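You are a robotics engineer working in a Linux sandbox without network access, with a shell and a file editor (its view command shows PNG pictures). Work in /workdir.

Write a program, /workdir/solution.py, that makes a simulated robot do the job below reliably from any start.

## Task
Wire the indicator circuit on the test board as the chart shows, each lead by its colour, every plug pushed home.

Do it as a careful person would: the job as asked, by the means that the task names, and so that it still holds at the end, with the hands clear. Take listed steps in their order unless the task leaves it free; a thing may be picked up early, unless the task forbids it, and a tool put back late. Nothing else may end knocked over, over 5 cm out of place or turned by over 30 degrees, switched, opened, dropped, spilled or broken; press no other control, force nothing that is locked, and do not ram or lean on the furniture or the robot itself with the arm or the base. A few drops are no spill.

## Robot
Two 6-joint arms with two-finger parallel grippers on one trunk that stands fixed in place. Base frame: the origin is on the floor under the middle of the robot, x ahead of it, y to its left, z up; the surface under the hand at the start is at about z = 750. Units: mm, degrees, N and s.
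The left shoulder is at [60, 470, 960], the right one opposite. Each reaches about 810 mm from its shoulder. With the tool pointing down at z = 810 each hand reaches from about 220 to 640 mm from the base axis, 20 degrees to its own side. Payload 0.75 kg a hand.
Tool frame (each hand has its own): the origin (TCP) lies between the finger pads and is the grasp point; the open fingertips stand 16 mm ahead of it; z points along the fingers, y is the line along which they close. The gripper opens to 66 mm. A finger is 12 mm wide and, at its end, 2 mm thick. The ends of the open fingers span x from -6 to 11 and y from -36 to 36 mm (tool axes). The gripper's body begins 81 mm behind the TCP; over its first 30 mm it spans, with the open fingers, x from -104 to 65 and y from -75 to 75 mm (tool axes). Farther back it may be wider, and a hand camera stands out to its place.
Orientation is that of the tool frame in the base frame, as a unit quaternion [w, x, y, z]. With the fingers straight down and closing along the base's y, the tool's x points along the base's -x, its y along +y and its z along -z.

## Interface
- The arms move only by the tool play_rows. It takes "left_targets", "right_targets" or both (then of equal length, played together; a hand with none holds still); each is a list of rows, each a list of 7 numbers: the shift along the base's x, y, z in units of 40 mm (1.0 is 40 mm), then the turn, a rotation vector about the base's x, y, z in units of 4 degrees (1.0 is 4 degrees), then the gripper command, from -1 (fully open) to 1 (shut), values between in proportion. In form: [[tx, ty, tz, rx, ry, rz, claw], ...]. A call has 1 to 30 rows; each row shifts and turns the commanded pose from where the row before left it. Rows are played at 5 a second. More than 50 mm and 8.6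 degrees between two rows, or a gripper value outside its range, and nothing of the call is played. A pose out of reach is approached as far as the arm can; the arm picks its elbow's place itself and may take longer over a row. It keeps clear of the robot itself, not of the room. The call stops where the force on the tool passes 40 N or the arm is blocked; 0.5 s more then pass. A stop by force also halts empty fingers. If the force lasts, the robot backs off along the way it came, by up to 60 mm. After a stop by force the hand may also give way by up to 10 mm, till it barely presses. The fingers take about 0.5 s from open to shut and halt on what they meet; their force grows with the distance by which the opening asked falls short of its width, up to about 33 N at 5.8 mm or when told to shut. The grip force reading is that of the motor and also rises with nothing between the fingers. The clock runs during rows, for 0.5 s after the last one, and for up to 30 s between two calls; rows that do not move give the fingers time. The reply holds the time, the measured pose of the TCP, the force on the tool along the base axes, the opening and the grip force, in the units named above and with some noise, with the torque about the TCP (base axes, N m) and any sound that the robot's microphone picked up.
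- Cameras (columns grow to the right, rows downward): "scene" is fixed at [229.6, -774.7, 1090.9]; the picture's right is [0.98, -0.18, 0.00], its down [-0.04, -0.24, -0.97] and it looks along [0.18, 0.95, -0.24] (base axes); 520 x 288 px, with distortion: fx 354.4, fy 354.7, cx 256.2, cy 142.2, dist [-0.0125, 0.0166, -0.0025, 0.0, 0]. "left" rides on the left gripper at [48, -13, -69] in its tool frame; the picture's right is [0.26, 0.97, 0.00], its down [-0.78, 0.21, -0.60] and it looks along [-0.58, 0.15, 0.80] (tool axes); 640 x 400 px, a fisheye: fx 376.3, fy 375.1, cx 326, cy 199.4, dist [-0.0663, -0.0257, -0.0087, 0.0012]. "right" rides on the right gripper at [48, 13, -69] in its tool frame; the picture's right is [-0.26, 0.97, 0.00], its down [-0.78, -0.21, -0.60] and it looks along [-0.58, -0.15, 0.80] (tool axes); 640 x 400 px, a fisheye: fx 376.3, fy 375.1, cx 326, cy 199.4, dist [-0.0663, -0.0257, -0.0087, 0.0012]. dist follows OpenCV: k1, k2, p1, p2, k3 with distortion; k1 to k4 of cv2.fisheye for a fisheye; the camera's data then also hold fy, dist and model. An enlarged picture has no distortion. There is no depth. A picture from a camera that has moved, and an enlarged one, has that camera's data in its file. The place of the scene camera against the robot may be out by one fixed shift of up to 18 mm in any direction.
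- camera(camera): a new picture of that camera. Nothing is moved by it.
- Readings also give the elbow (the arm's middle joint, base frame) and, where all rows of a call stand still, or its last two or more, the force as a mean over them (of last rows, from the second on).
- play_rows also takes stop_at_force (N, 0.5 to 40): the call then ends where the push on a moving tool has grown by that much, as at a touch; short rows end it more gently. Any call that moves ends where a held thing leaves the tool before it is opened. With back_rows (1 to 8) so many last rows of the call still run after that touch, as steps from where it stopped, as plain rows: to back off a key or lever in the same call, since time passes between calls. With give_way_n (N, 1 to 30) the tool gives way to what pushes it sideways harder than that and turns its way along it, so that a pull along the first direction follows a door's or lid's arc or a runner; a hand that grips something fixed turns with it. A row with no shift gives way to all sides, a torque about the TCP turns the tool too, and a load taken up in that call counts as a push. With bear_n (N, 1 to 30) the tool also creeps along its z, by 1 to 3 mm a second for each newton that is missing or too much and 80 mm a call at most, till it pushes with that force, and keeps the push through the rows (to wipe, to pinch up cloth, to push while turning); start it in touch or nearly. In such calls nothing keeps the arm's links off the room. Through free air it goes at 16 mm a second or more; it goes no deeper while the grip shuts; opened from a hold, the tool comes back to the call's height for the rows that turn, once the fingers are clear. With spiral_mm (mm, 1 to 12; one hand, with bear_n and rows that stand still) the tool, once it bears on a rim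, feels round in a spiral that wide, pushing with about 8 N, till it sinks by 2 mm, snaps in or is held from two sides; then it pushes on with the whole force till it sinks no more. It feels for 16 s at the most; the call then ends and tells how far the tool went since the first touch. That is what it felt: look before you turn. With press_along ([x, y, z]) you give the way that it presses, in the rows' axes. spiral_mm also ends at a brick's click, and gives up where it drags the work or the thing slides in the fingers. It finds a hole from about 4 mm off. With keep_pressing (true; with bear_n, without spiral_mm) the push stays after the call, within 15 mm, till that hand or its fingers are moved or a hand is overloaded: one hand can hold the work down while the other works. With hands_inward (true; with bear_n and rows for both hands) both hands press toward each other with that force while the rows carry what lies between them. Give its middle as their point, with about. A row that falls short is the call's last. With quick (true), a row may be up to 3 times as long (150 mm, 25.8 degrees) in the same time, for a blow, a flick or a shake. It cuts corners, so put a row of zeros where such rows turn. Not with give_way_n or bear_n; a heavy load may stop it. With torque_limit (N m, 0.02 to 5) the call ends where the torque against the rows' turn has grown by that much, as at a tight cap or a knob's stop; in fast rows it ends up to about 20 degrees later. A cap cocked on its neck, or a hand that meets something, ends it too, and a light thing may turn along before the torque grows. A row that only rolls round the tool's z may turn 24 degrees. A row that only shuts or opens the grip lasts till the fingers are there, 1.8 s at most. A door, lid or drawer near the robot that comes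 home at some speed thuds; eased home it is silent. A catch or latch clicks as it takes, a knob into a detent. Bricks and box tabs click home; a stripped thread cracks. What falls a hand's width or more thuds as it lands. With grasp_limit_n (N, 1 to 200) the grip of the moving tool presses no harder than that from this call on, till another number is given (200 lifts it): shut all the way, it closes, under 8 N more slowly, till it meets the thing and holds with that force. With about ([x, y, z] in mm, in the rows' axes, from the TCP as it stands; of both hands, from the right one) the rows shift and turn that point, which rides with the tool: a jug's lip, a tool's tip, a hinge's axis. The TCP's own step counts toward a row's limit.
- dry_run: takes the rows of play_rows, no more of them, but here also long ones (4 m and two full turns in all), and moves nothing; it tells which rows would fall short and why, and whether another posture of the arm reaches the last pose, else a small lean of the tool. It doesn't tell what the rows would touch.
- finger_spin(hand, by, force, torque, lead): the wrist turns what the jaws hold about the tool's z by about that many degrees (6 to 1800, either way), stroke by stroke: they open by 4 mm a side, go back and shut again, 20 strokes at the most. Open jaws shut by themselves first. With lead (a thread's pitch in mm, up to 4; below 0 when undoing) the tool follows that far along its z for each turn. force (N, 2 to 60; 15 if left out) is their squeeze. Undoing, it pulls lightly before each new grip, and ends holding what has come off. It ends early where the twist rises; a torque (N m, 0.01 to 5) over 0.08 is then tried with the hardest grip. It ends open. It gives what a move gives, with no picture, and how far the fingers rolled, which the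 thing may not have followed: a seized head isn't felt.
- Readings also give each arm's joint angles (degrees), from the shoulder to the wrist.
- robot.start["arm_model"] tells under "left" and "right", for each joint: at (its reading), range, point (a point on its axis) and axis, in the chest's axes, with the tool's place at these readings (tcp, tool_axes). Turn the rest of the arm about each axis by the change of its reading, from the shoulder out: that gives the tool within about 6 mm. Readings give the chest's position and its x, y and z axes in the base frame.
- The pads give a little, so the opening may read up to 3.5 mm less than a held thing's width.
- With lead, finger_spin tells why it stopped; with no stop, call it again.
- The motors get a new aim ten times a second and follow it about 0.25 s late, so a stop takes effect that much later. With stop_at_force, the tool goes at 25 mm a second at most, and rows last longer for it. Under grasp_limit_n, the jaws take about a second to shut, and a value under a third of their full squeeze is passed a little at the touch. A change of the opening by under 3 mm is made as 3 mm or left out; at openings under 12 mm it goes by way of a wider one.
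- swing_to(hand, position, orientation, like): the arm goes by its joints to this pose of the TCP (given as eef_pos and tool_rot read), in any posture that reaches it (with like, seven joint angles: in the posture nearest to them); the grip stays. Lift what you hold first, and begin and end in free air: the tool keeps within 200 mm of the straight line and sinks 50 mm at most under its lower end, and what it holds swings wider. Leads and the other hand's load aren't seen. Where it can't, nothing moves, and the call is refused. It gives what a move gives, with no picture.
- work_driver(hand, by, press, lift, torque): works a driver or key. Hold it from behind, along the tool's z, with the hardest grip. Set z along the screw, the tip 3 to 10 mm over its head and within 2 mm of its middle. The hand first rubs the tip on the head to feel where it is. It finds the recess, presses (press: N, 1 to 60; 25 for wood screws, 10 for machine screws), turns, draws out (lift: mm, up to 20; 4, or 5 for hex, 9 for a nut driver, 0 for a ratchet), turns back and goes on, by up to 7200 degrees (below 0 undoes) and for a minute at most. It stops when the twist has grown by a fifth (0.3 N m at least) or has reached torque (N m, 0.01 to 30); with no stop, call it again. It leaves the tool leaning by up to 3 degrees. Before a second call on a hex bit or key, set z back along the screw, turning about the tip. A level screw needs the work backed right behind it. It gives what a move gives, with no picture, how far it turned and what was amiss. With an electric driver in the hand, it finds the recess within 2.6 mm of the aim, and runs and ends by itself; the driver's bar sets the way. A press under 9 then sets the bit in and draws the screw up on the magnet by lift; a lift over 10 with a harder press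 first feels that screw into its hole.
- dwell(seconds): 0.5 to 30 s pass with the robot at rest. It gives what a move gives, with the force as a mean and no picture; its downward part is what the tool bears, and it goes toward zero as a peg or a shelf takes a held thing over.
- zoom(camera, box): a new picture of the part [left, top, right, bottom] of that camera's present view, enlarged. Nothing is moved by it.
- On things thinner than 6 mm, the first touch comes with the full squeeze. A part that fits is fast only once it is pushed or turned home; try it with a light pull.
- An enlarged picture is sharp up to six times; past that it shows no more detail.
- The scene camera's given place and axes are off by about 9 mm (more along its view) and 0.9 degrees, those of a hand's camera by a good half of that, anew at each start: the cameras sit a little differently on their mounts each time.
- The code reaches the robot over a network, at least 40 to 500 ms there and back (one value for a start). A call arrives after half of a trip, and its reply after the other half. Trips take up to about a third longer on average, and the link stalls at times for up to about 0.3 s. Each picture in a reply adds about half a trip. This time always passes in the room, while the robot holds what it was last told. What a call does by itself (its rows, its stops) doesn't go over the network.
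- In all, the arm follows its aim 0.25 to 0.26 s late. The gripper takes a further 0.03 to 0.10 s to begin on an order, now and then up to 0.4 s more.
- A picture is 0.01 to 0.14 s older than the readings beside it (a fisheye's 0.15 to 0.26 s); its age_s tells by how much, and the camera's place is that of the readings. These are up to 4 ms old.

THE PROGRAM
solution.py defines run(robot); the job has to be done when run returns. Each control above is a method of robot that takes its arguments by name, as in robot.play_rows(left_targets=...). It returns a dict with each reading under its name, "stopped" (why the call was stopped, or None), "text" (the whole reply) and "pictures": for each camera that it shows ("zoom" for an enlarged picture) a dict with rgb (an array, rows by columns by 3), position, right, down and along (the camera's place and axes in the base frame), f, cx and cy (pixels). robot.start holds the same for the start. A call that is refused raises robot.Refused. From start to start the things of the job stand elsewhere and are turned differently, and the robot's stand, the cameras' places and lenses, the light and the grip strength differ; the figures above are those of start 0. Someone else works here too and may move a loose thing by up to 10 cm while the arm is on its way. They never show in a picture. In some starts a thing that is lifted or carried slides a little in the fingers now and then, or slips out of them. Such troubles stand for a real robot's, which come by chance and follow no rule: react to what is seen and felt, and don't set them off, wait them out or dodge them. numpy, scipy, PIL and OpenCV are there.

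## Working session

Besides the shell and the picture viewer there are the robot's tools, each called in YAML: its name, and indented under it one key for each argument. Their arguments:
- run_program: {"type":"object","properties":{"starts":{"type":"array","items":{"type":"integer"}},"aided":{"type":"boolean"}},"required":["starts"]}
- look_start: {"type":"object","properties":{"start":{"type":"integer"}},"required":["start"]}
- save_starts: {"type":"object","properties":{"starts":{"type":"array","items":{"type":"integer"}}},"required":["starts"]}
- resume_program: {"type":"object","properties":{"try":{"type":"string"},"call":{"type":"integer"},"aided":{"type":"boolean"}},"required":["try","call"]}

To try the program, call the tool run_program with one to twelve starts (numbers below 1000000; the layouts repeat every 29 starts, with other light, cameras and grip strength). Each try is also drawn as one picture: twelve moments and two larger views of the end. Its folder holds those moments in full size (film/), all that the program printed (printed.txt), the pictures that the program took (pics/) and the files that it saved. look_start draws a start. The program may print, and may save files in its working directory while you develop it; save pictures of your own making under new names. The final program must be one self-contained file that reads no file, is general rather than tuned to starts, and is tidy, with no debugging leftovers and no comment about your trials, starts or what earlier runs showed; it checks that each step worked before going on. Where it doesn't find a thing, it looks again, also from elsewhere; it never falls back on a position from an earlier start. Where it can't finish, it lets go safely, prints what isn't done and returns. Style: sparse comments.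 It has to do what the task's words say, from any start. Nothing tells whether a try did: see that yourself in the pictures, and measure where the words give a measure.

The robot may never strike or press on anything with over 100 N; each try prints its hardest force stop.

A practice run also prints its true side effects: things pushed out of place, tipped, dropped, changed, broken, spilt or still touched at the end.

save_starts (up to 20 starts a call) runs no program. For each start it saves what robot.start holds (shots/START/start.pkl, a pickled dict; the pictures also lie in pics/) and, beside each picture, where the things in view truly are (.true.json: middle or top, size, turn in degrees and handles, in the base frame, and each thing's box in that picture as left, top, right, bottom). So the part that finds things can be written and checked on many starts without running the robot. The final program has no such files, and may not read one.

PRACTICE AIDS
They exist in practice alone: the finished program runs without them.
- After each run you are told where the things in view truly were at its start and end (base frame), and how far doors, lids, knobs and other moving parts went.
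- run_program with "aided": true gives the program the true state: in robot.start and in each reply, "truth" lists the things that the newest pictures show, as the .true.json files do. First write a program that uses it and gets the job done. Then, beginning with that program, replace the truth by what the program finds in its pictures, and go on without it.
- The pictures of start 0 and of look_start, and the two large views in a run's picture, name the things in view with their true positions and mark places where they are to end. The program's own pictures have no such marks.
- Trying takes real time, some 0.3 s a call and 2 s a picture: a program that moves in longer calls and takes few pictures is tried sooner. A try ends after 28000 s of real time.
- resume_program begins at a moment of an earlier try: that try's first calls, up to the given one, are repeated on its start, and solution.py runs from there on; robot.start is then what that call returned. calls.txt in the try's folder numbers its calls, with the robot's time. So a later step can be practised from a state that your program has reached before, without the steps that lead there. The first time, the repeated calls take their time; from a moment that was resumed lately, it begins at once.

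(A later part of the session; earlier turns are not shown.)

```bash
cd /workdir && cat src/c_board.py src/e_kin.py
```

```text
from b_fit import *

# ---------------------------------------------------------------- the fingers in the hand camera

# Outline of the +y finger near its end in the tool frame, y counted from its pad.
FINGER_EDGE = np.array([[14.4, 15.9, -14], [8.6, 1.8, 16], [8.6, -0.2, 16], [-1.4, -0.2, 16], [-12.1, 3.0, -14]])
FINGER_ROOT = np.array([[26, 1, -37], [24, 22, -38], [25, 1, -56], [22, 27, -56], [-24, 6, -44], [-24, 25, -50]])


def finger_outline(width):
    points, tangents, outward = [], [], []
    for side in (1, -1):
        corners = (FINGER_EDGE + [0, width / 2, 0]) * [1, side, 1]
        for i, count, out in ((0, 16, (1, side, 0)), (2, 6, (0, -side, 0)), (3, 16, (0, -side, 0))):
            edge = corners[i + 1] - corners[i]
            points.append(corners[i] + (np.arange(count)[:, None] + 0.5) / count * edge)
            tangents.append(np.tile(unit(edge), (count, 1)))
            outward.append(np.tile(out, (count, 1)))
    return [np.concatenate(part).astype(float) for part in (points, tangents, outward)]


def finger_mask(view, mount, width, margin=4):
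    """Where the fingers hide the scene; mount is the camera's frame in the tool frame."""
    mask = np.zeros(view.rgb.shape[:2], np.uint8)
    corners = np.concatenate([FINGER_EDGE, FINGER_ROOT]) + [0, width / 2, 0]
    share = np.linspace(0, 1, 5)[:, None, None, None]
    body = (share * corners[:, None] + (1 - share) * corners[None]).reshape(-1, 3)
    for side in (1, -1):
        px = view.project(apply(inverse(mount), body * [1, side, 1]))
        cv2.fillConvexPoly(mask, cv2.convexHull(np.clip(px, -8000, 8000).astype(np.int32)), 1)
    size = 2 * int(margin * view.focal[0] / 376) + 1
    return cv2.dilate(mask, np.ones((size, size), np.uint8)).astype(np.float32)


def fit_mount(views, mount):
    """The camera's true frame in the tool frame, from the fingers' outlines in (view, opening) pairs."""
    traces = []
    for view, width in views:
        points, tangents, outward = finger_outline(width)

        def shape(x, points=points, tangents=tangents, outward=outward):
            T = inverse(shifted(mount, mount[:3, :3] @ x))
            return apply(T, points), tangents @ T[:3, :3].T, outward @ T[:3, :3].T, np.ones(len(points))

        dark = -np.log(blur(view.rgb.max(2), 0.8) + 25)
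        traces.append(Trace(view, dark, shape, 0.25, scale=view.focal[0] / 376))
    grid = np.stack(np.meshgrid(np.arange(-11, 11.1), np.arange(-11, 11.1), np.arange(-18, 18.1, 2)), -1).reshape(-1, 3)
    merit = np.zeros(len(grid))
    for trace in traces:
        points, tangents, outward, _ = (part[::2] for part in trace.shape(np.zeros(3)))
        normal = outline_in(trace.view, points, tangents, outward)[1] * 4 * trace.scale
        px = trace.view.project(points - grid[:, None])
        merit += np.clip(sample(trace.image, px - normal) - sample(trace.image, px + normal), -0.5, 0.5).mean(1)
    x, _ = fit(traces, grid[merit.argmax()], [8, 8, 12], [5, 3, 2, 1.5])
    return shifted(mount, mount[:3, :3] @ x), min(trace.share() for trace in traces)


# ---------------------------------------------------------------- the test board

# Board frame: origin amid the row of sockets on the white tops, x toward the chart, y to the left.
TOP_WIDTH, TOP_DEPTH, TOP_PLATE, PITCH, PAIR, RING = 95.0, 57.0, 1.1, 112.0, 48.0, 6.6
SOCKET_HEIGHT = 793.0
MODULES = np.array([1.5, 0.5, -0.5, -1.5]) * PITCH
SOCKETS = np.array([[0.0, y + side * PAIR / 2, 0.0] for y in MODULES for side in (1, -1)])


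def board_outline():
    points, outward, ring = [], [], []
    for y in MODULES:
        for normal, half, other, count in (((1, 0, 0), TOP_DEPTH, TOP_WIDTH, 22), ((0, 1, 0), TOP_WIDTH, TOP_DEPTH, 14)):
            for n in (np.array(normal, float), -np.array(normal, float)):
                along = np.linspace(-1, 1, count)[:, None] * (other / 2 - 3) * np.cross(UP, n)
                points.append([0, y, 0] + n * half / 2 + along)
                outward.append(np.tile(n, (count, 1)))
                ring += [-1] * count
    angles = np.linspace(0, 2 * np.pi, 24, endpoint=False)
    radial = np.stack([np.cos(angles), np.sin(angles), 0 * angles], 1)
    for index, socket in enumerate(SOCKETS):
        points.append(socket + RING * radial)
        outward.append(-radial)
        ring += [index] * len(angles)
    return np.concatenate(points), np.concatenate(outward), np.array(ring)


BOARD_POINTS, BOARD_OUTWARD, BOARD_RING = board_outline()


def board_shape(T, taken=()):
    """The white tops' rims and the free sockets' rings, for the board at T in the camera's frame."""
    facing = np.sum((inverse(T)[:3, 3] - BOARD_POINTS) * BOARD_OUTWARD, 1) > 0
    points = BOARD_POINTS - np.outer(facing & (BOARD_RING < 0), TOP_PLATE * UP)
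    R = T[:3, :3]
    return apply(T, points), np.cross(UP, BOARD_OUTWARD) @ R.T, BOARD_OUTWARD @ R.T, 1.0 - np.isin(BOARD_RING, taken)


def board_pattern(yaw, cell):
    x, y = np.meshgrid(np.arange(-110, 110.1, cell), np.arange(-230, 230.1, cell), indexing="ij")
    u, v = (np.stack([x, y, 0 * x], -1) @ rot_z(yaw))[..., :2].transpose(2, 0, 1)
    v = np.abs(v[..., None] - MODULES).min(-1)
    depth = np.minimum(TOP_DEPTH / 2 - np.abs(u), TOP_WIDTH / 2 - v)
    ring = np.hypot(u, v - PAIR / 2)
    lettered = ((u < -10) & (v < 25) & (depth > 2)) | ((u > 10) & (np.abs(v - PAIR / 2) < 11))
    white = (depth > 0) & ~lettered & (ring > RING)
    dark = ((depth < 0) & (depth > -9)) * 1.0 + (ring < RING) * 3.0
    return (white / white.sum() - dark / dark.sum()).astype(np.float32)


def whiteness(view):
    return blur(view.rgb.min(2), 0.7)


def board_candidates(view, hidden, T, reach, yaws, heights, count):
    """Coarse matches of the board's pattern round the guess T (in the camera's frame), best first."""
    cell = 2.0
    x, y = np.meshgrid(np.arange(-110 - reach[0], 110.1 + reach[0], cell),
                       np.arange(-230 - reach[1], 230.1 + reach[1], cell), indexing="ij")
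    white = blur(view.rgb.min(2), 1.2 * view.focal[0] / 376)
    patterns = [board_pattern(yaw, cell) for yaw in yaws]
    found = []
    for z in heights:
        px = view.project(apply(T, np.stack([x, y, z + 0 * x], -1)))
        seen = view.inside(px) & (sample(hidden, px) < 0.5)
        if seen.sum() < 200:
            continue
        plan = sample(white, px)
        level = np.percentile(plan[seen], 90)
        plan = (np.clip((plan / (level + 1) - 0.6) / 0.25, -1, 1) * seen).astype(np.float32)
        for yaw, pattern in zip(yaws, patterns):
            merit = cv2.matchTemplate(plan, pattern, cv2.TM_CCORR)
            for i, j in np.argwhere(merit == cv2.dilate(merit, np.ones((15, 15)))):
                found.append((merit[i, j], i * cell - reach[0], j * cell - reach[1], z, yaw))
    chosen = []
    for _, *place, yaw in sorted(found, reverse=True):
        if all(np.hypot(place[0] - other[0], place[1] - other[1]) > 12 for other, _ in chosen):
            chosen.append((place, yaw))
        if len(chosen) == count:
            break
    return [T @ frame(rot_z(yaw), place) for place, yaw in chosen]


def fit_board(shots, T, spread, reaches, taken=()):
    """Refines the board's frame T in (view, hidden) pairs from one camera place: frame, traces, information."""
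    def shape(x):
        return board_shape(nudged(T, x, pivot), taken)

    gaze = unit(apply(T, SOCKETS))[:, 2]
    pivot = SOCKETS[gaze.argmax()]
    traces = []
    for view, hidden in shots:
        image = whiteness(view)
        traces.append(Trace(view, image, shape, 0.15 * np.percentile(image, 95), scale=view.focal[0] / 376, hidden=hidden))
    x, information = fit(traces, np.zeros(6), np.repeat(spread, 3), reaches)
    return nudged(T, x, pivot), traces, information
from d_plug import *

# ---------------------------------------------------------------- arm kinematics

UPPER_ARM, FOREARM, HAND, BEND = 305.85, 300.0, 199.7, 11.23
LOWEST = np.array([-175.0, -104.0, 2.0, -175.0, -105.0, -175.0])
HIGHEST = np.array([175.0, 70.0, 178.0, 175.0, 126.0, 175.0])


def shoulder_of(side):
    return np.array([60.0, -470.0 * side, 960.0])


def chain(side, q):
    """Elbow, wrist and tool frame at joint angles q; side is 1 for the right arm, -1 for the left."""
    base = rot_z(side * q[0])
    forearm = base @ rot_y(q[1] + q[2])
    R = forearm @ rot_z(side * q[3]) @ rot_y(q[4]) @ rot_z(side * q[5])
    elbow = shoulder_of(side) + UPPER_ARM * (base @ rot_y(q[1] + BEND))[:, 2]
    wrist = elbow + FOREARM * forearm[:, 2]
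    return elbow, wrist, frame(R, wrist + HAND * R[:, 2])


def joints_for(side, T):
    """Joint angles that give tool frame T, elbow up and wrist bent forward; the arm is stretched if T is too far."""
    w = T[:3, 3] - HAND * T[:3, 2] - shoulder_of(side)
    span = np.clip(np.linalg.norm(w), 60.0, UPPER_ARM + FOREARM - 0.01)
    pitch = angle_between(UP, w)
    upper = np.degrees(np.arccos((UPPER_ARM ** 2 + span ** 2 - FOREARM ** 2) / (2 * UPPER_ARM * span)))
    lower = np.degrees(np.arccos((FOREARM ** 2 + span ** 2 - UPPER_ARM ** 2) / (2 * FOREARM * span)))
    M = (rot_z(heading(w)) @ rot_y(pitch + lower)).T @ T[:3, :3]
    return np.array([side * heading(w), pitch - upper - BEND, upper + lower + BEND, side * heading(M[:, 2]),
                     angle_between(UP, M[:, 2]), side * heading([-M[2, 0], M[2, 1]])])


def jacobian(side, q, point=None):
    """Rows: shift of a point of the hand (the TCP if none is given) and turn, per degree of each joint."""
    elbow, wrist, T = chain(side, q)
    base = rot_z(side * q[0])
    forearm = base @ rot_y(q[1] + q[2])
    axes = np.array([side * UP, base[:, 1], base[:, 1], side * forearm[:, 2],
                     (forearm @ rot_z(side * q[3]))[:, 1], side * T[:3, 2]])
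    origins = np.array([shoulder_of(side), shoulder_of(side), elbow, wrist, wrist, wrist])
    point = T[:3, 3] if point is None else point
    return np.hstack([np.radians(np.cross(axes, point - origins)), axes]).T
```

```bash
cd /workdir && cat src/d_plug.py
```

```text
from c_board import *

# ---------------------------------------------------------------- the plugs

COLOURS = ("red", "yellow", "green", "blue")
RADIUS, PIN_RADIUS = 6.0, 1.68
# Along the plug's axis from the middle of its barrel, the pin ahead.
TAIL, BACK, FACE, TIP = -22.7, -12.6, 13.0, 27.2


def balanced(view):
    """The picture with its colour cast taken out."""
    rgb = blur(view.rgb, 0.7)
    few = rgb[::4, ::4].reshape(-1, 3)
    top = few.max(1)
    pale = few[(few.min(1) > 0.6 * top) & (top > 0.5 * np.percentile(top, 95)) & (top < 250)]
    if len(pale) < 100:
        return rgb
    cast = np.median(pale / pale.mean(1, keepdims=True), 0)
    return rgb / cast.astype(np.float32)


def tint(rgb, colour):
    """How strongly each pixel shows a lead's colour, in grey levels."""
    r, g, b = np.moveaxis(rgb, -1, 0)
    if colour == "red":
        value = r - np.maximum(g, b) - 1.5 * np.maximum(g - b, 0)
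    elif colour == "yellow":
        value = np.minimum(r, g) - b - np.abs(r - g)
    elif colour == "green":
        value = g - 0.5 * (np.maximum(r, b) + r) - 2 * np.maximum(b - 0.85 * g, 0)
    else:
        value = b - 0.5 * (np.maximum(r, g) + r) - 2 * np.maximum(g - 0.8 * b, 0)
    return np.maximum(value, 0).astype(np.float32)


def colour_mask(rgb, colour):
    value = tint(rgb, colour)
    return ((value > 0.2 * rgb.max(-1)) & (value > 12)).astype(np.uint8)


class Plug:
    def __init__(self, centre, axis, quality=0.0):
        self.centre, self.axis, self.quality = np.asarray(centre, float), unit(axis), quality

    def at(self, along):
        return self.centre + np.multiply.outer(along, self.axis)

    def moved(self, T):
        return Plug(apply(T, self.centre), T[:3, :3] @ self.axis, self.quality)

    def varied(self, basis, x):
        """Shifted by x[:3] and tipped by x[3:5] degrees toward the last two axes of a basis."""
        return Plug(self.centre + basis @ x[:3], self.axis + basis[:, 1:] @ np.radians(x[3:5]))

    def basis(self, up):
        aside = unit(np.cross(up, self.axis))
        return np.stack([self.axis, aside, np.cross(self.axis, aside)], 1)


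class Silhouette:
    """Pieces of the outline of a plug that is given in the camera's frame."""

    def __init__(self, plug):
        self.plug = plug
        across = (plug.centre @ plug.axis) * plug.axis - plug.centre
        self.distance = np.linalg.norm(across)
        self.toward = across / self.distance
        self.aside = np.cross(plug.axis, self.toward)

    def flanks(self, along, radius, weight=1.0):
        along, radius, weight = (np.tile(v, 2) for v in np.broadcast_arrays(along, radius, weight))
        side = np.repeat([1.0, -1.0], len(along) // 2)[:, None]
        cos = np.minimum(radius[:, None] / self.distance, 0.99)
        normal = cos * self.toward + side * np.sqrt(1 - cos ** 2) * self.aside
        return self.plug.at(along) + radius[:, None] * normal, np.tile(self.plug.axis, (len(side), 1)), normal, weight

    def rim(self, along, radius, across, weight=1.0):
        ahead = np.sign(along) * self.plug.axis
        u = np.concatenate([across, np.negative(across)])[:, None]
        depth = np.sqrt(1 - u ** 2) * np.sign(self.plug.at(along) @ ahead)
        points = self.plug.at(along) + radius * (u * self.aside + depth * self.toward)
        return points, np.tile(self.aside, (len(u), 1)), np.tile(ahead, (len(u), 1)), np.full(len(u), weight)

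    def body(self, gripped=1.0, front=1.0):
        along = np.linspace(-11, 12, 12)
        return joined(self.flanks(along, RADIUS, np.where(along < 7, gripped, 1.0)),
                      self.rim(FACE, RADIUS, np.linspace(0.4, 0.8, 5), front),
                      self.rim(BACK, RADIUS, np.linspace(0.72, 0.84, 3)),
                      self.flanks(np.linspace(-16, -21.5, 5), np.linspace(3.45, 2.85, 5)))

    def pin(self):
        return joined(self.flanks(np.linspace(16.5, 24.5, 8), PIN_RADIUS), self.rim(TIP - 0.2, 0.8, [0.15, 0.45]))


def joined(*parts):
    return [np.concatenate(part) for part in zip(*parts)]


def fineness(view, plug):
    return float(np.clip(view.focal[0] / np.linalg.norm(plug.centre) / 3.0, 1.0, 4.0))


def fit_lying(view, value, hidden, guess, up):
    """Refines a loose plug, given in the camera's frame, on the tint of its colour."""
    basis = guess.basis(up)
    level = max(np.percentile(sample(value, view.project(guess.at(np.linspace(-12, 12, 25)))[None]), 70), 12.0)
    body = Trace(view, value, lambda x: Silhouette(guess.varied(basis, x)).body(), 0.2 * level,
                 scale=fineness(view, guess), hidden=hidden)
    reaches = np.array([6, 4, 2.5, 2]) * np.clip(view.focal[0] / np.linalg.norm(guess.centre) / 2, 1, [1.8, 1.5, 1, 1])
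    plug = guess.varied(basis, fit([body], np.zeros(5), [8, 8, 8, 25, 10], reaches)[0])
    ends = sample(value, view.project(plug.at(np.array([[-16.0, -19, -22], [19, 22, 25]])))) > 0.4 * level
    plug.quality = body.matched(1.0).sum() / max(body.seen.sum(), 0.7 * len(body.seen))
    plug.quality *= 0.7 + 0.3 * (ends[0].mean() - ends[1].mean())
    return plug


def find_plugs(view, pose, rgb, hidden, colour, likely):
    """The loose plugs of one colour in a picture taken from pose, in the base frame, surest first."""
    value = tint(rgb, colour)
    mask = cv2.morphologyEx(colour_mask(rgb, colour) * (hidden < 0.5), cv2.MORPH_CLOSE, np.ones((3, 3), np.uint8))
    depth = cv2.distanceTransform(mask, cv2.DIST_L2, 5)
    up = pose[2, :3]

    def on_table(px):
        rays = view.rays(px)
        return rays * np.clip((TABLE + RADIUS - pose[2, 3]) / np.minimum(rays @ up, -0.05), 60, 900)[..., None]

    found, done = [], np.zeros(mask.shape, bool)
    peaks = np.argwhere((depth >= cv2.dilate(depth, np.ones((7, 7)))) & (depth > 2.5))[:, ::-1]
    for u, v in sorted(peaks.tolist(), key=lambda p: -depth[p[1], p[0]]):
        if done[v, u]:
            continue
        point = on_table(np.array([u, v], float))
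        nearer = RADIUS * view.focal[0] / np.linalg.norm(point) / depth[v, u]
        if not 0.45 < nearer < 1.8 or not likely(apply(pose, point * min(1.0, 1.1 * nearer))):
            continue
        labels = cv2.connectedComponents((depth > 0.72 * depth[v, u]).astype(np.uint8))[1]
        blob = labels == labels[v, u]
        done |= blob
        spots = on_table(np.argwhere(blob)[:, ::-1].astype(float))
        if len(spots) < 5:
            continue
        middle = spots.mean(0)
        axis = np.linalg.svd(spots - middle, full_matrices=False)[2][0]
        best = max((fit_lying(view, value, hidden, Plug(middle * share + way * axis, way * axis), up)
                    for share in {1.0, min(1.0, round(1.1 * nearer, 1))} for way in (1, -1)),
                   key=lambda plug: plug.quality).moved(pose)
        if best.quality > 0.55 and all(np.linalg.norm(best.centre - other.centre) > 10 for other in found):
            found.append(best)
    return sorted(found, key=lambda plug: -plug.quality)


def fit_near(view, to_camera, colour, guess, basis, spread, tries, gripped=1.0, bare=True):
    """Refines a plug whose place is roughly known; bare tells whether its pin shows."""
    def outline(x):
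        return Silhouette(guess.varied(basis, x).moved(to_camera))

    rgb = balanced(view)
    scale = fineness(view, guess.moved(to_camera))
    purity = blur(tint(rgb, colour) / (rgb.max(2) + 15), 0.5 * scale)
    body = Trace(view, purity, lambda x: outline(x).body(gripped), 0.08, scale=scale)
    pin = Trace(view, np.log(rgb + 20), lambda x: outline(x).pin(), 0.2, scale=scale)
    x = max(tries, key=lambda x: body.step(x, 2.5) - 0.02 * np.sum(np.square(x / spread)))
    x, _ = fit([body], x, spread, [4, 3, 2], np.zeros(5))
    x, _ = fit([body, pin] if bare else [body], x, spread, [2, 1.5, 1.2], np.zeros(5))
    plug = guess.varied(basis, x)
    plug.quality = body.share(1.0)
    return plug, (body, pin)


def variations(along, aside, tipped):
    return [np.array([a, b, 0, 0, c]) for a in along for b in aside for c in tipped]


def fit_held(view, mount, colour, guess, bare=True):
    """The plug between the fingers, in the tool frame."""
    normal = unit(np.cross([0.0, 1.0, 0.0], guess.axis))
    tries = variations(np.arange(-12, 12.1, 0.75), (-0.7, 0, 0.7), (-24, -12, 0, 12, 24))
    return fit_near(view, inverse(mount), colour, guess, guess.basis(normal), np.array([8, 0.8, 2.5, 2, 12]), tries, 0.3, bare)
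```

View /workdir/start0/pics/000_scene.png

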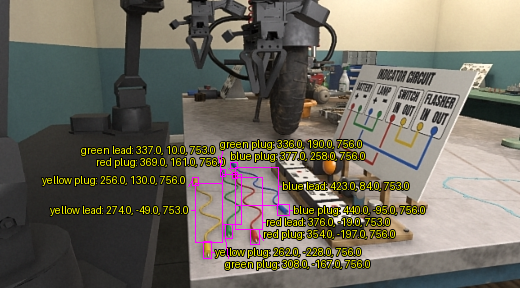

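```bash
cd /workdir && for f in build.py xarm.py e7.py e7lib.py e8.py e9.py e10.py util.py m.py t_board0.py t_plug0.py t_held1.py cal5.py layouts.py; do echo "#### $f"; cat dev/$f; done
```

```text
#### build.py
import sys,glob,re
# build.py [last_part_letter] [experiment file]
last=sys.argv[1] if len(sys.argv)>1 else 'z'
out=[]
for f in sorted(glob.glob('/workdir/src/?_*.py')):
    if f.split('/')[-1][0]<=last:
        t=re.sub(r'^from [a-z]_\w+ import \*\n+','',open(f).read(),flags=re.M)
        out.append(t.strip('\n'))
for f in sys.argv[2:]: out.append(open(f).read().strip('\n'))
open('/workdir/solution.py','w').write('\n\n\n'.join(out)+'\n')
#### xarm.py
import pickle
np.set_printoptions(precision=2, suppress=True, linewidth=160)
class XA:
    def __init__(s,rig,h):
        s.rig=rig; s.h=h; s.side=1 if h=='right' else -1; s.grip=-1.0; s.cmd=s.pose()
    def pose(s):
        st=s.rig.last; q=st[s.h+'_tool_rot']; return frame(Rotation.from_quat([*q[1:],q[0]]).as_matrix(),st[s.h+'_eef_pos'])
    def q(s): return np.delete(np.array(s.rig.last[s.h+'_joint angles'],float),2)
    def play(s,Ts,still=0,**k):
        rows=[]
        for T in Ts:
            rows.append([*map(float,(T[:3,3]-s.cmd[:3,3])/40),*map(float,turn_of(T[:3,:3]@s.cmd[:3,:3].T)/4),s.grip]); s.cmd=T
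        rows+=[[0,0,0,0,0,0,s.grip]]*still
        for i in range(0,len(rows),30):
            s.rig.last=s.rig.r.play_rows(**{s.h+'_targets':rows[i:i+30]},**k)
            if s.rig.last['stopped']: print('STOP',s.rig.last['stopped']); s.cmd=s.pose(); break
    def swing(s,T,still=1):
        a,b=joints_for(s.side,s.cmd),joints_for(s.side,T)
        n=int(max(np.abs(a-b).max()/4,np.linalg.norm(T[:3,3]-s.cmd[:3,3])/25,1))+1
        s.play([chain(s.side,a+(b-a)*t)[2] for t in np.linspace(0,1,n+1)[1:]],still)
    def line(s,T,step=25,still=1,**k):
        d=T[:3,3]-s.cmd[:3,3]; w=turn_of(T[:3,:3]@s.cmd[:3,:3].T); n=int(max(np.linalg.norm(d)/step,np.linalg.norm(w)/6))+1
        s.play([frame(turn(w*t)@s.cmd[:3,:3],s.cmd[:3,3]+d*t) for t in np.linspace(0,1,n+1)[1:]],still,**k)
    def shot(s,name=None,box=None,cam=None):
        cam=cam or s.h; r=s.rig.r.camera(camera=cam) if box is None else s.rig.r.zoom(camera=cam,box=[int(b) for b in box])
        p=r['pictures'][cam if box is None else 'zoom']; s.truth=r.get('truth')
        if name:
            d=dict(p); d['state']={k:v for k,v in s.rig.last.items() if k not in('pictures','text')}; d['truth']=r.get('truth'); d['cmd']=s.cmd
            pickle.dump(d,open(name+'.pkl','wb')); cv2.imwrite(name+'.png',p['rgb'][:,:,::-1])
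        return View(p)
class XR:
    def __init__(s,r): s.r=r; s.last=r.start; s.L=XA(s,'left'); s.R=XA(s,'right')
def xfind(v,hid,guess,reach=(80,140),yaws=range(-12,13,3),heights=(-10,0,10,20)):
    best=None
    for T in board_candidates(v,hid,inverse(v.pose)@guess,reach,yaws,heights,4):
        T,tr,I=fit_board([(v,hid)],T,[10,3],[8,5,3,2,1.5]); t=tr[0]
        sc=t.matched().sum()-0.5*t.seen.sum()
        if best is None or sc>best[0]: best=(sc,T,t)
    return best
#### e7.py
M0=np.array([[-0.2551, -0.7758, -0.5771, 51.9976], [0.9669, -0.2031, -0.1544, 14.9558], [0.0026, -0.5974, 0.802, -78.7223], [0.0, 0.0, 0.0, 1.0]])@frame(turn([.1,.3,.4]),[-.3,.9,-1])
def tp(a,c='red'):
    th=a.truth['things'] if isinstance(a.truth,dict) else a.truth
    return [(t['centre'],t['tilt']) for t in th if t['name']==c+' plug']
def measure(a,B,held,tool=None,name=None):
    v=a.shot(name); z=a.shot(name and name+'z',[200,0,460,260]); w=a.rig.last['right_gripper_width']
    shots=[(u,finger_mask(u,M0,w)) for u in (v,z)]
    if tool is None:
        T=xfind(v,shots[0][1],inverse(inverse(v.pose))@inverse(a.pose()@M0)@B,(24,24),(-4,0,4),(-16,-8,0,8,16))[1]
    else: T=inverse(tool@M0)@B
    T,tr,I=fit_board(shots,T,[3,1],[6,4,3,2,1.5,1.2])
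    held,_=fit_held(z,M0,'red',held); tool=B@inverse(T)@inverse(M0)
    p=held.moved(inverse(B)@tool); print('tip',p.at(TIP)-SOCKETS[4],'axis',p.axis,'held',held.centre,held.axis,round(held.quality,2),[round(t.share(),2) for t in tr],'mid',held.moved(tool).at(2),tp(a))
    return tool,held
def servo(a,B,tool,held,off,n=3):
    for i in range(n):
        p=held.moved(tool); R=aligning(p.axis,-UP) if i==0 else np.eye(3); goal=frame(R@tool[:3,:3]); goal[:3,3]=apply(B,SOCKETS[4])+off-goal[:3,:3]@held.at(TIP)
        before=a.pose(); a.line(frame(R@a.cmd[:3,:3],a.cmd[:3,3]+goal[:3,3]-tool[:3,3]),10,2); after=a.pose()
        tool,held=measure(a,B,held,tool@inverse(before)@after)
    return tool,held
def run(robot):
    x=XR(robot); a=x.R; a.grip=1; B=frame(None,[524.9,-31,795])
    ax=np.array([.79,0,.61]); held=Plug([-3.8,0,10.1],ax)
    tool,held=measure(a,B,held)
    tool,held=servo(a,B,tool,held,[0,0,12],2)
    tool,held=servo(a,B,tool,held,[0,0,4],4)
    a.shot('b0',[200,0,460,260]); a.shot('b1',[270,150,350,215],'scene')
    before=a.pose(); r=robot.play_rows(right_targets=[[0,0,0,0,0,0,1]]*5,bear_n=20,press_along=[0,0,-1],spiral_mm=4); x.last=r; a.cmd=a.pose(); print(r['text'][:900])
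    tool,held=measure(a,B,held,tool@inverse(before)@a.pose(),'b2'); a.shot('b3',[270,150,350,215],'scene')
#### e7lib.py
M0=np.array([[-0.2551, -0.7758, -0.5771, 51.9976], [0.9669, -0.2031, -0.1544, 14.9558], [0.0026, -0.5974, 0.802, -78.7223], [0.0, 0.0, 0.0, 1.0]])@frame(turn([.1,.3,.4]),[-.3,.9,-1])
def tp(a,c='red'):
    th=a.truth['things'] if isinstance(a.truth,dict) else a.truth
    return [(t['centre'],t['tilt']) for t in th if t['name']==c+' plug']
def measure(a,B,held,tool=None,name=None):
    v=a.shot(name); z=a.shot(name and name+'z',[200,0,460,260]); w=a.rig.last['right_gripper_width']
    shots=[(u,finger_mask(u,M0,w)) for u in (v,z)]
    if tool is None:
        T=xfind(v,shots[0][1],inverse(inverse(v.pose))@inverse(a.pose()@M0)@B,(24,24),(-4,0,4),(-16,-8,0,8,16))[1]
    else: T=inverse(tool@M0)@B
    T,tr,I=fit_board(shots,T,[3,1],[6,4,3,2,1.5,1.2])
    held,_=fit_held(z,M0,'red',held); tool=B@inverse(T)@inverse(M0)
    p=held.moved(inverse(B)@tool); print('tip',p.at(TIP)-SOCKETS[4],'axis',p.axis,'held',held.centre,held.axis,round(held.quality,2),[round(t.share(),2) for t in tr],'mid',held.moved(tool).at(2),tp(a))
    return tool,held
def servo(a,B,tool,held,off,n=3):
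    for i in range(n):
        p=held.moved(tool); R=aligning(p.axis,-UP) if i==0 else np.eye(3); goal=frame(R@tool[:3,:3]); goal[:3,3]=apply(B,SOCKETS[4])+off-goal[:3,:3]@held.at(TIP)
        before=a.pose(); a.line(frame(R@a.cmd[:3,:3],a.cmd[:3,3]+goal[:3,3]-tool[:3,3]),10,2); after=a.pose()
        tool,held=measure(a,B,held,tool@inverse(before)@after)
    return tool,held
#### e8.py
def run(robot):
    x=XR(robot); a=x.R; a.grip=1; log=[]
    x.L.swing(frame(attitude(0,0),[260,330,1050]))
    for p,R in (([400,-170,790],attitude(20,40,0)),([330,-165,790],attitude(-80,30,180)),([400,-170,790],attitude(0,0,0))):
        a.swing(frame(R,np.add(p,[0,0,80]))); a.line(frame(R,p),10,2)
        for i in range(24):
            a.line(shifted(a.cmd,[0,0,-4]),4,1); st=x.last
            log.append((a.cmd,a.pose(),st['right_ft_force'],st['right_ft_torque']))
            if st['right_ft_force'][2]>30 or st['stopped']: break
        for d in ([-4,0,0],[-4,0,0],[8,0,0],[4,0,0],[4,0,0],[-8,0,0],[0,4,0],[0,4,0],[0,-8,0],[0,-4,0],[0,-4,0]):
            a.line(shifted(a.cmd,d),4,1); st=x.last; log.append((a.cmd,a.pose(),st['right_ft_force'],st['right_ft_torque']))
        a.line(frame(R,np.add(p,[0,0,80])))
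    pickle.dump(log,open('log.pkl','wb'))
#### e9.py
def run(robot):
    x=XR(robot); a=x.R; a.grip=1; B=frame(None,[525,-30,792]); held=Plug([-3.6,.3,9.9],[.76,0,.65])
    a.line(a.cmd,still=1); T0=a.pose(); q0=a.q(); c0=a.cmd.copy(); tip=held.at(TIP); t0=apply(T0,tip)
    for i in range(16):
        T=a.pose(); d=apply(T,tip)-t0; e=turn_of(T[:3,:3]@T0[:3,:3].T)
        C=nudged(a.cmd,np.r_[-0.8*d[:2],-2.5,-0.8*e],tip)
        a.play([C],1); T=a.pose(); a.shot(None,[300,60,340,100]); st=x.last
        print(i,'tip',apply(T,tip)-t0,'rot',turn_of(T[:3,:3]@T0[:3,:3].T),'F',st['right_ft_force'],'dq',(joints_for(1,a.cmd)-joints_for(1,T)).round(1),tp(a)[-1],[l for l in st['text'].split('\n') if 'sound' in l or 'click' in l])
        if st['right_ft_force'][2]>30: break
    a.shot('b2',[200,0,460,260]); a.shot('b3',[270,150,350,215],'scene')
#### e10.py
def run(robot):
    x=XR(robot); a=x.R; a.grip=1; n=0; rng=np.random.default_rng(0)
    x.L.swing(frame(attitude(0,0),[260,330,1050]))
    for y in (-60,-110,-170,-220,-140,-20,40,80):
        for az in (-25,5,35,60):
            T=frame(attitude(az,50),[520+rng.uniform(-8,8),y-10+rng.uniform(-5,5),842+rng.uniform(-4,8)]); q=joints_for(1,T)
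            if q[2]<28 or q[4]<12: continue
            a.line(T,15,2); a.shot(f'c{n:02d}'); a.shot(f'c{n:02d}z',[200,0,460,260]); n+=1
#### util.py
import sys, json, glob, pickle, os
sys.path.insert(0,'/workdir/src'); sys.path.insert(0,'/workdir/dev')
import numpy as np, cv2
np.set_printoptions(precision=2, suppress=True, linewidth=170)
from mont import mont
def loadpic(path):
    if path.endswith('.pkl'): return pickle.load(open(path,'rb'))
    d=json.load(open(path[:-4]+'.json')); d['rgb']=cv2.imread(path)[:,:,::-1].copy(); return d
def draw(im,px,col=(0,255,0),s=1):
    for p in np.asarray(px).reshape(-1,2):
        if np.all(np.abs(p)<5000): cv2.circle(im,tuple(np.int32(np.round(((p+.5)*s-.5)*16))),12,col,-1,cv2.LINE_AA,4)
def big(rgb,s=1): return cv2.resize(np.ascontiguousarray(rgb[:,:,::-1]),None,fx=s,fy=s,interpolation=cv2.INTER_CUBIC)
def tool_of(st,h):
    from a_geom import frame, Rotation
    q=st[h+'_tool_rot']; return frame(Rotation.from_quat([*q[1:],q[0]]).as_matrix(),st[h+'_eef_pos'])
def true_plugs(things):
    if isinstance(things,dict): things=things['things']
    return [(t['name'].split()[0],np.array(t['centre'],float),t['tilt']) for t in things if 'plug' in t['name']]
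#### m.py
import sys, numpy as np, cv2
out=sys.argv[1]; cols=int(sys.argv[2]); fs=sys.argv[3:]
ims=[cv2.imread(f) for f in fs]
h=max(i.shape[0] for i in ims); w=max(i.shape[1] for i in ims)
rows=(len(ims)+cols-1)//cols
M=np.zeros((rows*h,cols*w,3),np.uint8)
for k,im in enumerate(ims):
    im=im.copy(); cv2.putText(im,fs[k].split('/')[-1][:-4],(4,16),0,0.55,(0,255,255),1)
    M[k//cols*h:k//cols*h+im.shape[0],k%cols*w:k%cols*w+im.shape[1]]=im
if M.shape[1]>2000: M=cv2.resize(M,None,fx=2000/M.shape[1],fy=2000/M.shape[1],interpolation=cv2.INTER_AREA)
cv2.imwrite('/workdir/view/'+out+'.png',M)
#### t_board0.py
from util import *; from c_board import *
import time
def tool_of(st,h):
    q=st[h+'_tool_rot']; return frame(Rotation.from_quat([*q[1:],q[0]]).as_matrix(),st[h+'_eef_pos'])
def find(v,hid,guess,reach=(80,140),yaws=range(-12,13,3),heights=(-10,0,10,20)):
    best=None
    for T in board_candidates(v,hid,inverse(v.pose)@guess,reach,yaws,heights,4):
        T,tr,I=fit_board([(v,hid)],T,[10,3],[8,5,3,2,1.5]); t=tr[0]
        sc=t.matched().sum()-0.5*t.seen.sum()
        if best is None or sc>best[0]: best=(sc,T,t)
    return best
if __name__=='__main__':
  ims=[]
  for s in range(29):
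    d=pickle.load(open(f'shots/{s}/start.pkl','rb')); o=''
    for h in ('left','right'):
        v=View(d['pictures'][h]); w=d[h+'_gripper_width']; t0=time.time()
        M,sh=fit_mount([(v,w)],inverse(tool_of(d,h))@v.pose); hid=finger_mask(v,M,w)
        v.pose=tool_of(d,h)@M
        sc,T,t=find(v,hid,frame(turn([0,2.5,0]),[520,0,790])); B=v.pose@T
        o+=f' | {sh:.2f} {t.seen.sum():.0f} {t.share():.2f} {B[:3,3].round(0)} {turn_of(B[:3,:3]).round(1)}'
        if s<3:
            im=big(v.rgb); im[hid>0,0]+=40; draw(im,t.px); ims.append(im)
    print(s,o,round(time.time()-t0,1))
  cv2.imwrite('view/a.png',mont(ims,3))
#### t_plug0.py
from util import *; from d_plug import *
import time
ims=[]; Q=[]; miss=0; fp=0
for s in range(29):
    d=pickle.load(open(f'shots/{s}/start.pkl','rb'))
    for h in ('left','right'):
        v=View(d['pictures'][h]); w=d[h+'_gripper_width']
        M,sh=fit_mount([(v,w)],inverse(tool_of(d,h))@v.pose); hid=finger_mask(v,M,w); pose=shifted(tool_of(d,h)@M,[0,0,-12])
        things=[t for t in json.load(open(f'shots/{s}/pics/000_{h}.true.json'))['things'] if 'plug' in t['name'] and 'box' in t]
        rgb=balanced(v); im=big(v.rgb); bad=False
        for c in COLOURS:
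            F=find_plugs(v,pose,c,hid,rgb); used=set()
            for p in F:
                q=p.moved(inverse(pose)); px=v.project(q.centre); draw(im,v.project(body_shape(q.centre,q.axis)[0]))
                m=[i for i,t in enumerate(things) if t['name'].startswith(c) and t['box'][0]-5<px[0]<t['box'][2]+5 and t['box'][1]-5<px[1]<t['box'][3]+5]
                if m:
                    used.add(m[0]); tc=things[m[0]]['centre']; Q.append(p.quality)
                    if np.sign(p.axis[1])!=np.sign(tc[1]-np.mean([t['centre'][1] for t in things if t['name'].startswith(c)])+1e-3*tc[1]): print(s,h,c,'way?',p.centre,p.axis,round(p.quality,2))
                else: print(s,h,c,'false',p.centre,round(p.quality,2)); bad=True
            for i,t in enumerate(things):
                l,u,r,b=t['box']
                if t['name'].startswith(c) and i not in used and l>3 and u>3 and r<636 and b<396 and hid[u:b,l:r].max()==0: print(s,h,c,'missed',t['box']); bad=True
        if bad: cv2.putText(im,f'{s}{h}',(5,390),0,.7,(0,255,255),2); ims.append(im)
print(len(Q),np.percentile(Q,[0,10,50,90]))
if ims: cv2.imwrite('view/a.png',mont(ims[:6],3))
#### t_held1.py
from util import *; from e_kin import *; from t_board0 import find
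M0=np.array([[-0.2551, -0.7758, -0.5771, 51.9976], [0.9669, -0.2031, -0.1544, 14.9558], [0.0026, -0.5974, 0.802, -78.7223], [0.0, 0.0, 0.0, 1.0]])
ims=[]; E=[]
for f in sorted(glob.glob('runs/014_start0/c??.pkl')):
    d=loadpic(f); v=View(d); z=View(loadpic(f[:-4]+'z.pkl')); shots=[(u,finger_mask(u,M0,11)) for u in (v,z)]
    v.pose=tool_of(d['state'],'right')@M0
    T=find(v,shots[0][1],frame(None,[524,-40,797]),(20,20),(-4,0,4),(-10,0,10))[1]
    T,tr,I=fit_board(shots,T,[5,2],[5,4,3,2,1.5,1.2,1.2])
    held,t2=fit_held(z,M0,'red',Plug([-4.6,0,10],[.77,0,.63])); p=held.moved(inverse(T)@inverse(M0))
    c=[p for p in true_plugs(d['truth']) if p[0]=='red' and p[1][2]>800][0]; e=p.at(2.2)+[523,-30,793]-c[1]; ec=M0[:3,:3]@T[:3,:3]@e
    E.append(np.r_[e,ec]); print(f[-7:-4],[round(t.share(),2) for t in t2],held.centre.round(1),held.axis,e.round(1),round(angle_between(p.axis,-UP)),c[2])
    if int(f[-6:-4])%4==1:
        im=big(np.uint8((z.rgb/255.)**.5*255)); [draw(im,t.px) for t in t2]; ims.append(im[240:,180:440])
print(np.mean(E,0),np.std(E,0)); cv2.imwrite('view/a.png',mont(ims,6))
#### cal5.py
from util import *; from e_kin import *
from scipy.optimize import least_squares
D=pickle.load(open('dev/D2.pkl','rb')); L=pickle.load(open('dev/L.pkl','rb')); S=[0,1,2,3,4,14]
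def torques(side,q):
    e,w,T=chain(side,q); sh=shoulder_of(side); com=w+110*T[:3,2]
    base=rot_z(side*q[0]); F=base@rot_y(q[1]+q[2]); ay=base[:,1]; g=-UP
    tq=lambda p,o,a: np.cross(p-o,g)@a/300
    a5=(F@rot_z(side*q[3]))[:,1]
    return np.array([0,.8*tq(e,sh,ay)+.8*tq(w,sh,ay)+.8*tq(com,sh,ay),.6*tq(w,e,ay)+.8*tq(com,e,ay),side*tq(com,w,F[:,2])*2.7,tq(com,w,a5)*2.7,0])
for d in D: d['tau']=torques(d['side'],d['q']); d['W']=np.linalg.cholesky(np.linalg.inv(np.linalg.inv(d['I'])*4+np.diag([.5,.5,.5,.15,.15,.15])**2)).T
def res(x,full=False):
    sc=x[0]; comp=x[1:7]; bl=x[7:13]; r=[]; out=[]; pr=[]
    for k,s in enumerate(S):
        y=x[13+k*28:13+(k+1)*28]; B=frame(rot_z(y[3]),y[:3]); r+=list((y[4:]/np.tile([2]*6+[.7]*3+[1.5]*3,2)))
        for d in D:
            if d['s']!=s: continue
            a=y[4:16] if d['side']>0 else y[16:]
            cam=chain(d['side'],d['q']+a[:6]+comp*d['tau']+bl*np.tanh(d['tau']*10))[2]@d['M']@frame(turn(a[6:9]),a[9:])
            Tp=inverse(cam)@B; T=d['T'].copy(); T[:3,3]*=sc; piv=d['piv']*sc
            e=np.r_[apply(Tp,piv)-apply(T,piv),turn_of(Tp[:3,:3]@T[:3,:3].T)]; r+=list(d['W']@e); out.append(e)
            for p,t in d['P']:
                t=apply(inverse(cam),t); e=unit(p.centre)*np.linalg.norm(t)-t; r+=list(e/1.0); pr.append(e)
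    r+=list(comp/3)+list(bl/2)
    return (np.array(out),np.array(pr)) if full else np.array(r)
x=np.r_[1.09,np.zeros(12),np.concatenate([np.r_[526,L[s]['board'][1],792,0,np.zeros(24)] for s in S])]

for it in range(3):
    r=res(x); J=np.stack([(res(x+1e-4*e)-r)/1e-4 for e in np.eye(len(x))],1); dx=0*x
    for k in range(12):
        w=1/(1+((r+J@dx)/2.5)**2) if k or it else np.ones(len(r)); dx=-np.linalg.solve(J.T@(J*w[:,None]),J.T@(w*r))
    x=x+dx
e,pr=res(x,1)
print(x[0].round(4),x[1:7],x[7:13]); print(e.std(0),np.percentile(np.abs(e),90,0),pr.std(0))
for k,s in enumerate(S):
    y=x[13+k*28:13+(k+1)*28]; print(s,y[:4],'R',y[4:16].round(1),'L',y[16:].round(1))
#### layouts.py
from util import *; from e_kin import *; from t_board0 import find
L={}
for s in range(29):
    th=json.load(open(f'shots/{s}/pics/000_scene.true.json'))['things']
    for c in ('left','right'):
        for t in json.load(open(f'shots/{s}/pics/000_{c}.true.json'))['things']:
            if not any(t['name']==u['name'] and t['centre']==u['centre'] for u in th): th.append(t)
    P={}
    for c in COLOURS:
        ends=np.array([t for t in th if t['name']==c+' lead'][0]['corners'],float)
        ps=sorted([np.array(t['centre'],float) for t in th if t['name']==c+' plug'],key=lambda p:-p[1])
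        P[c]=[(p,unit(p-ends[np.linalg.norm(ends-p,axis=1).argmin()])) for p in ps]
    d=pickle.load(open(f'shots/{s}/start.pkl','rb')); Bs=[]
    for h in ('left','right'):
        v=View(d['pictures'][h]); w=d[h+'_gripper_width']
        M,sh=fit_mount([(v,w)],inverse(tool_of(d,h))@v.pose); hid=finger_mask(v,M,w)
        v.pose=tool_of(d,h)@M
        sc,T,t=find(v,hid,frame(turn([0,2.5,0]),[520,0,790])); B=v.pose@T; Bs.append([*B[:2,3],heading(B[:3,0])])
    L[s]=dict(plugs=P,board=np.mean(Bs,0))
    print(s,L[s]['board'].round(0),' '.join(c[0]+''.join(f'({p[0]:.0f},{p[1]:.0f},{heading(a):.0f})' for p,a in P[c]) for c in COLOURS))
pickle.dump(L,open('dev/L.pkl','wb'))
```

```bash
cd /workdir && ls runs view | head -80; python3 -c "
import pickle,numpy as np
L=pickle.load(open('dev/L.pkl','rb'))
print(type(L), len(L)); k=list(L)[0] if isinstance(L,dict) else 0
print(L[k])
"
```

```text
runs:
002_start1
004_start0
005_start0
006_start0
007_start0
008_start0
009_start0
009_start1
009_start14
009_start2
009_start3
009_start4
010_start0
011_start2
012_start2
013_start0
014_start0
015_start2
015_start5

view:
a.png
b.png
left0.png
left1.png
left2.png
right0.png
right1.png
right2.png
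scene0.png
scene1.png
scene2.png
<class 'dict'> 29
{'plugs': {'red': [(array([369., 161., 756.]), array([0.04343722, 0.99905616, 0.        ])), (array([ 354., -197.,  756.]), array([-0.04343722, -0.99905616,  0.        ]))], 'yellow': [(array([256., 130., 756.]), array([0., 1., 0.])), (array([ 262., -228.,  756.]), array([ 0., -1.,  0.]))], 'green': [(array([336., 190., 756.]), array([0.04343722, 0.99905616, 0.        ])), (array([ 308., -167.,  756.]), array([-0.08662962, -0.99624059,  0.        ]))], 'blue': [(array([377., 258., 756.]), array([-0.17134117,  0.98521175,  0.        ])), (array([440., -95., 756.]), array([ 0.17134117, -0.98521175,  0.        ]))]}, 'board': array([497.02686191, -35.54196841,  -1.64145059])}
```

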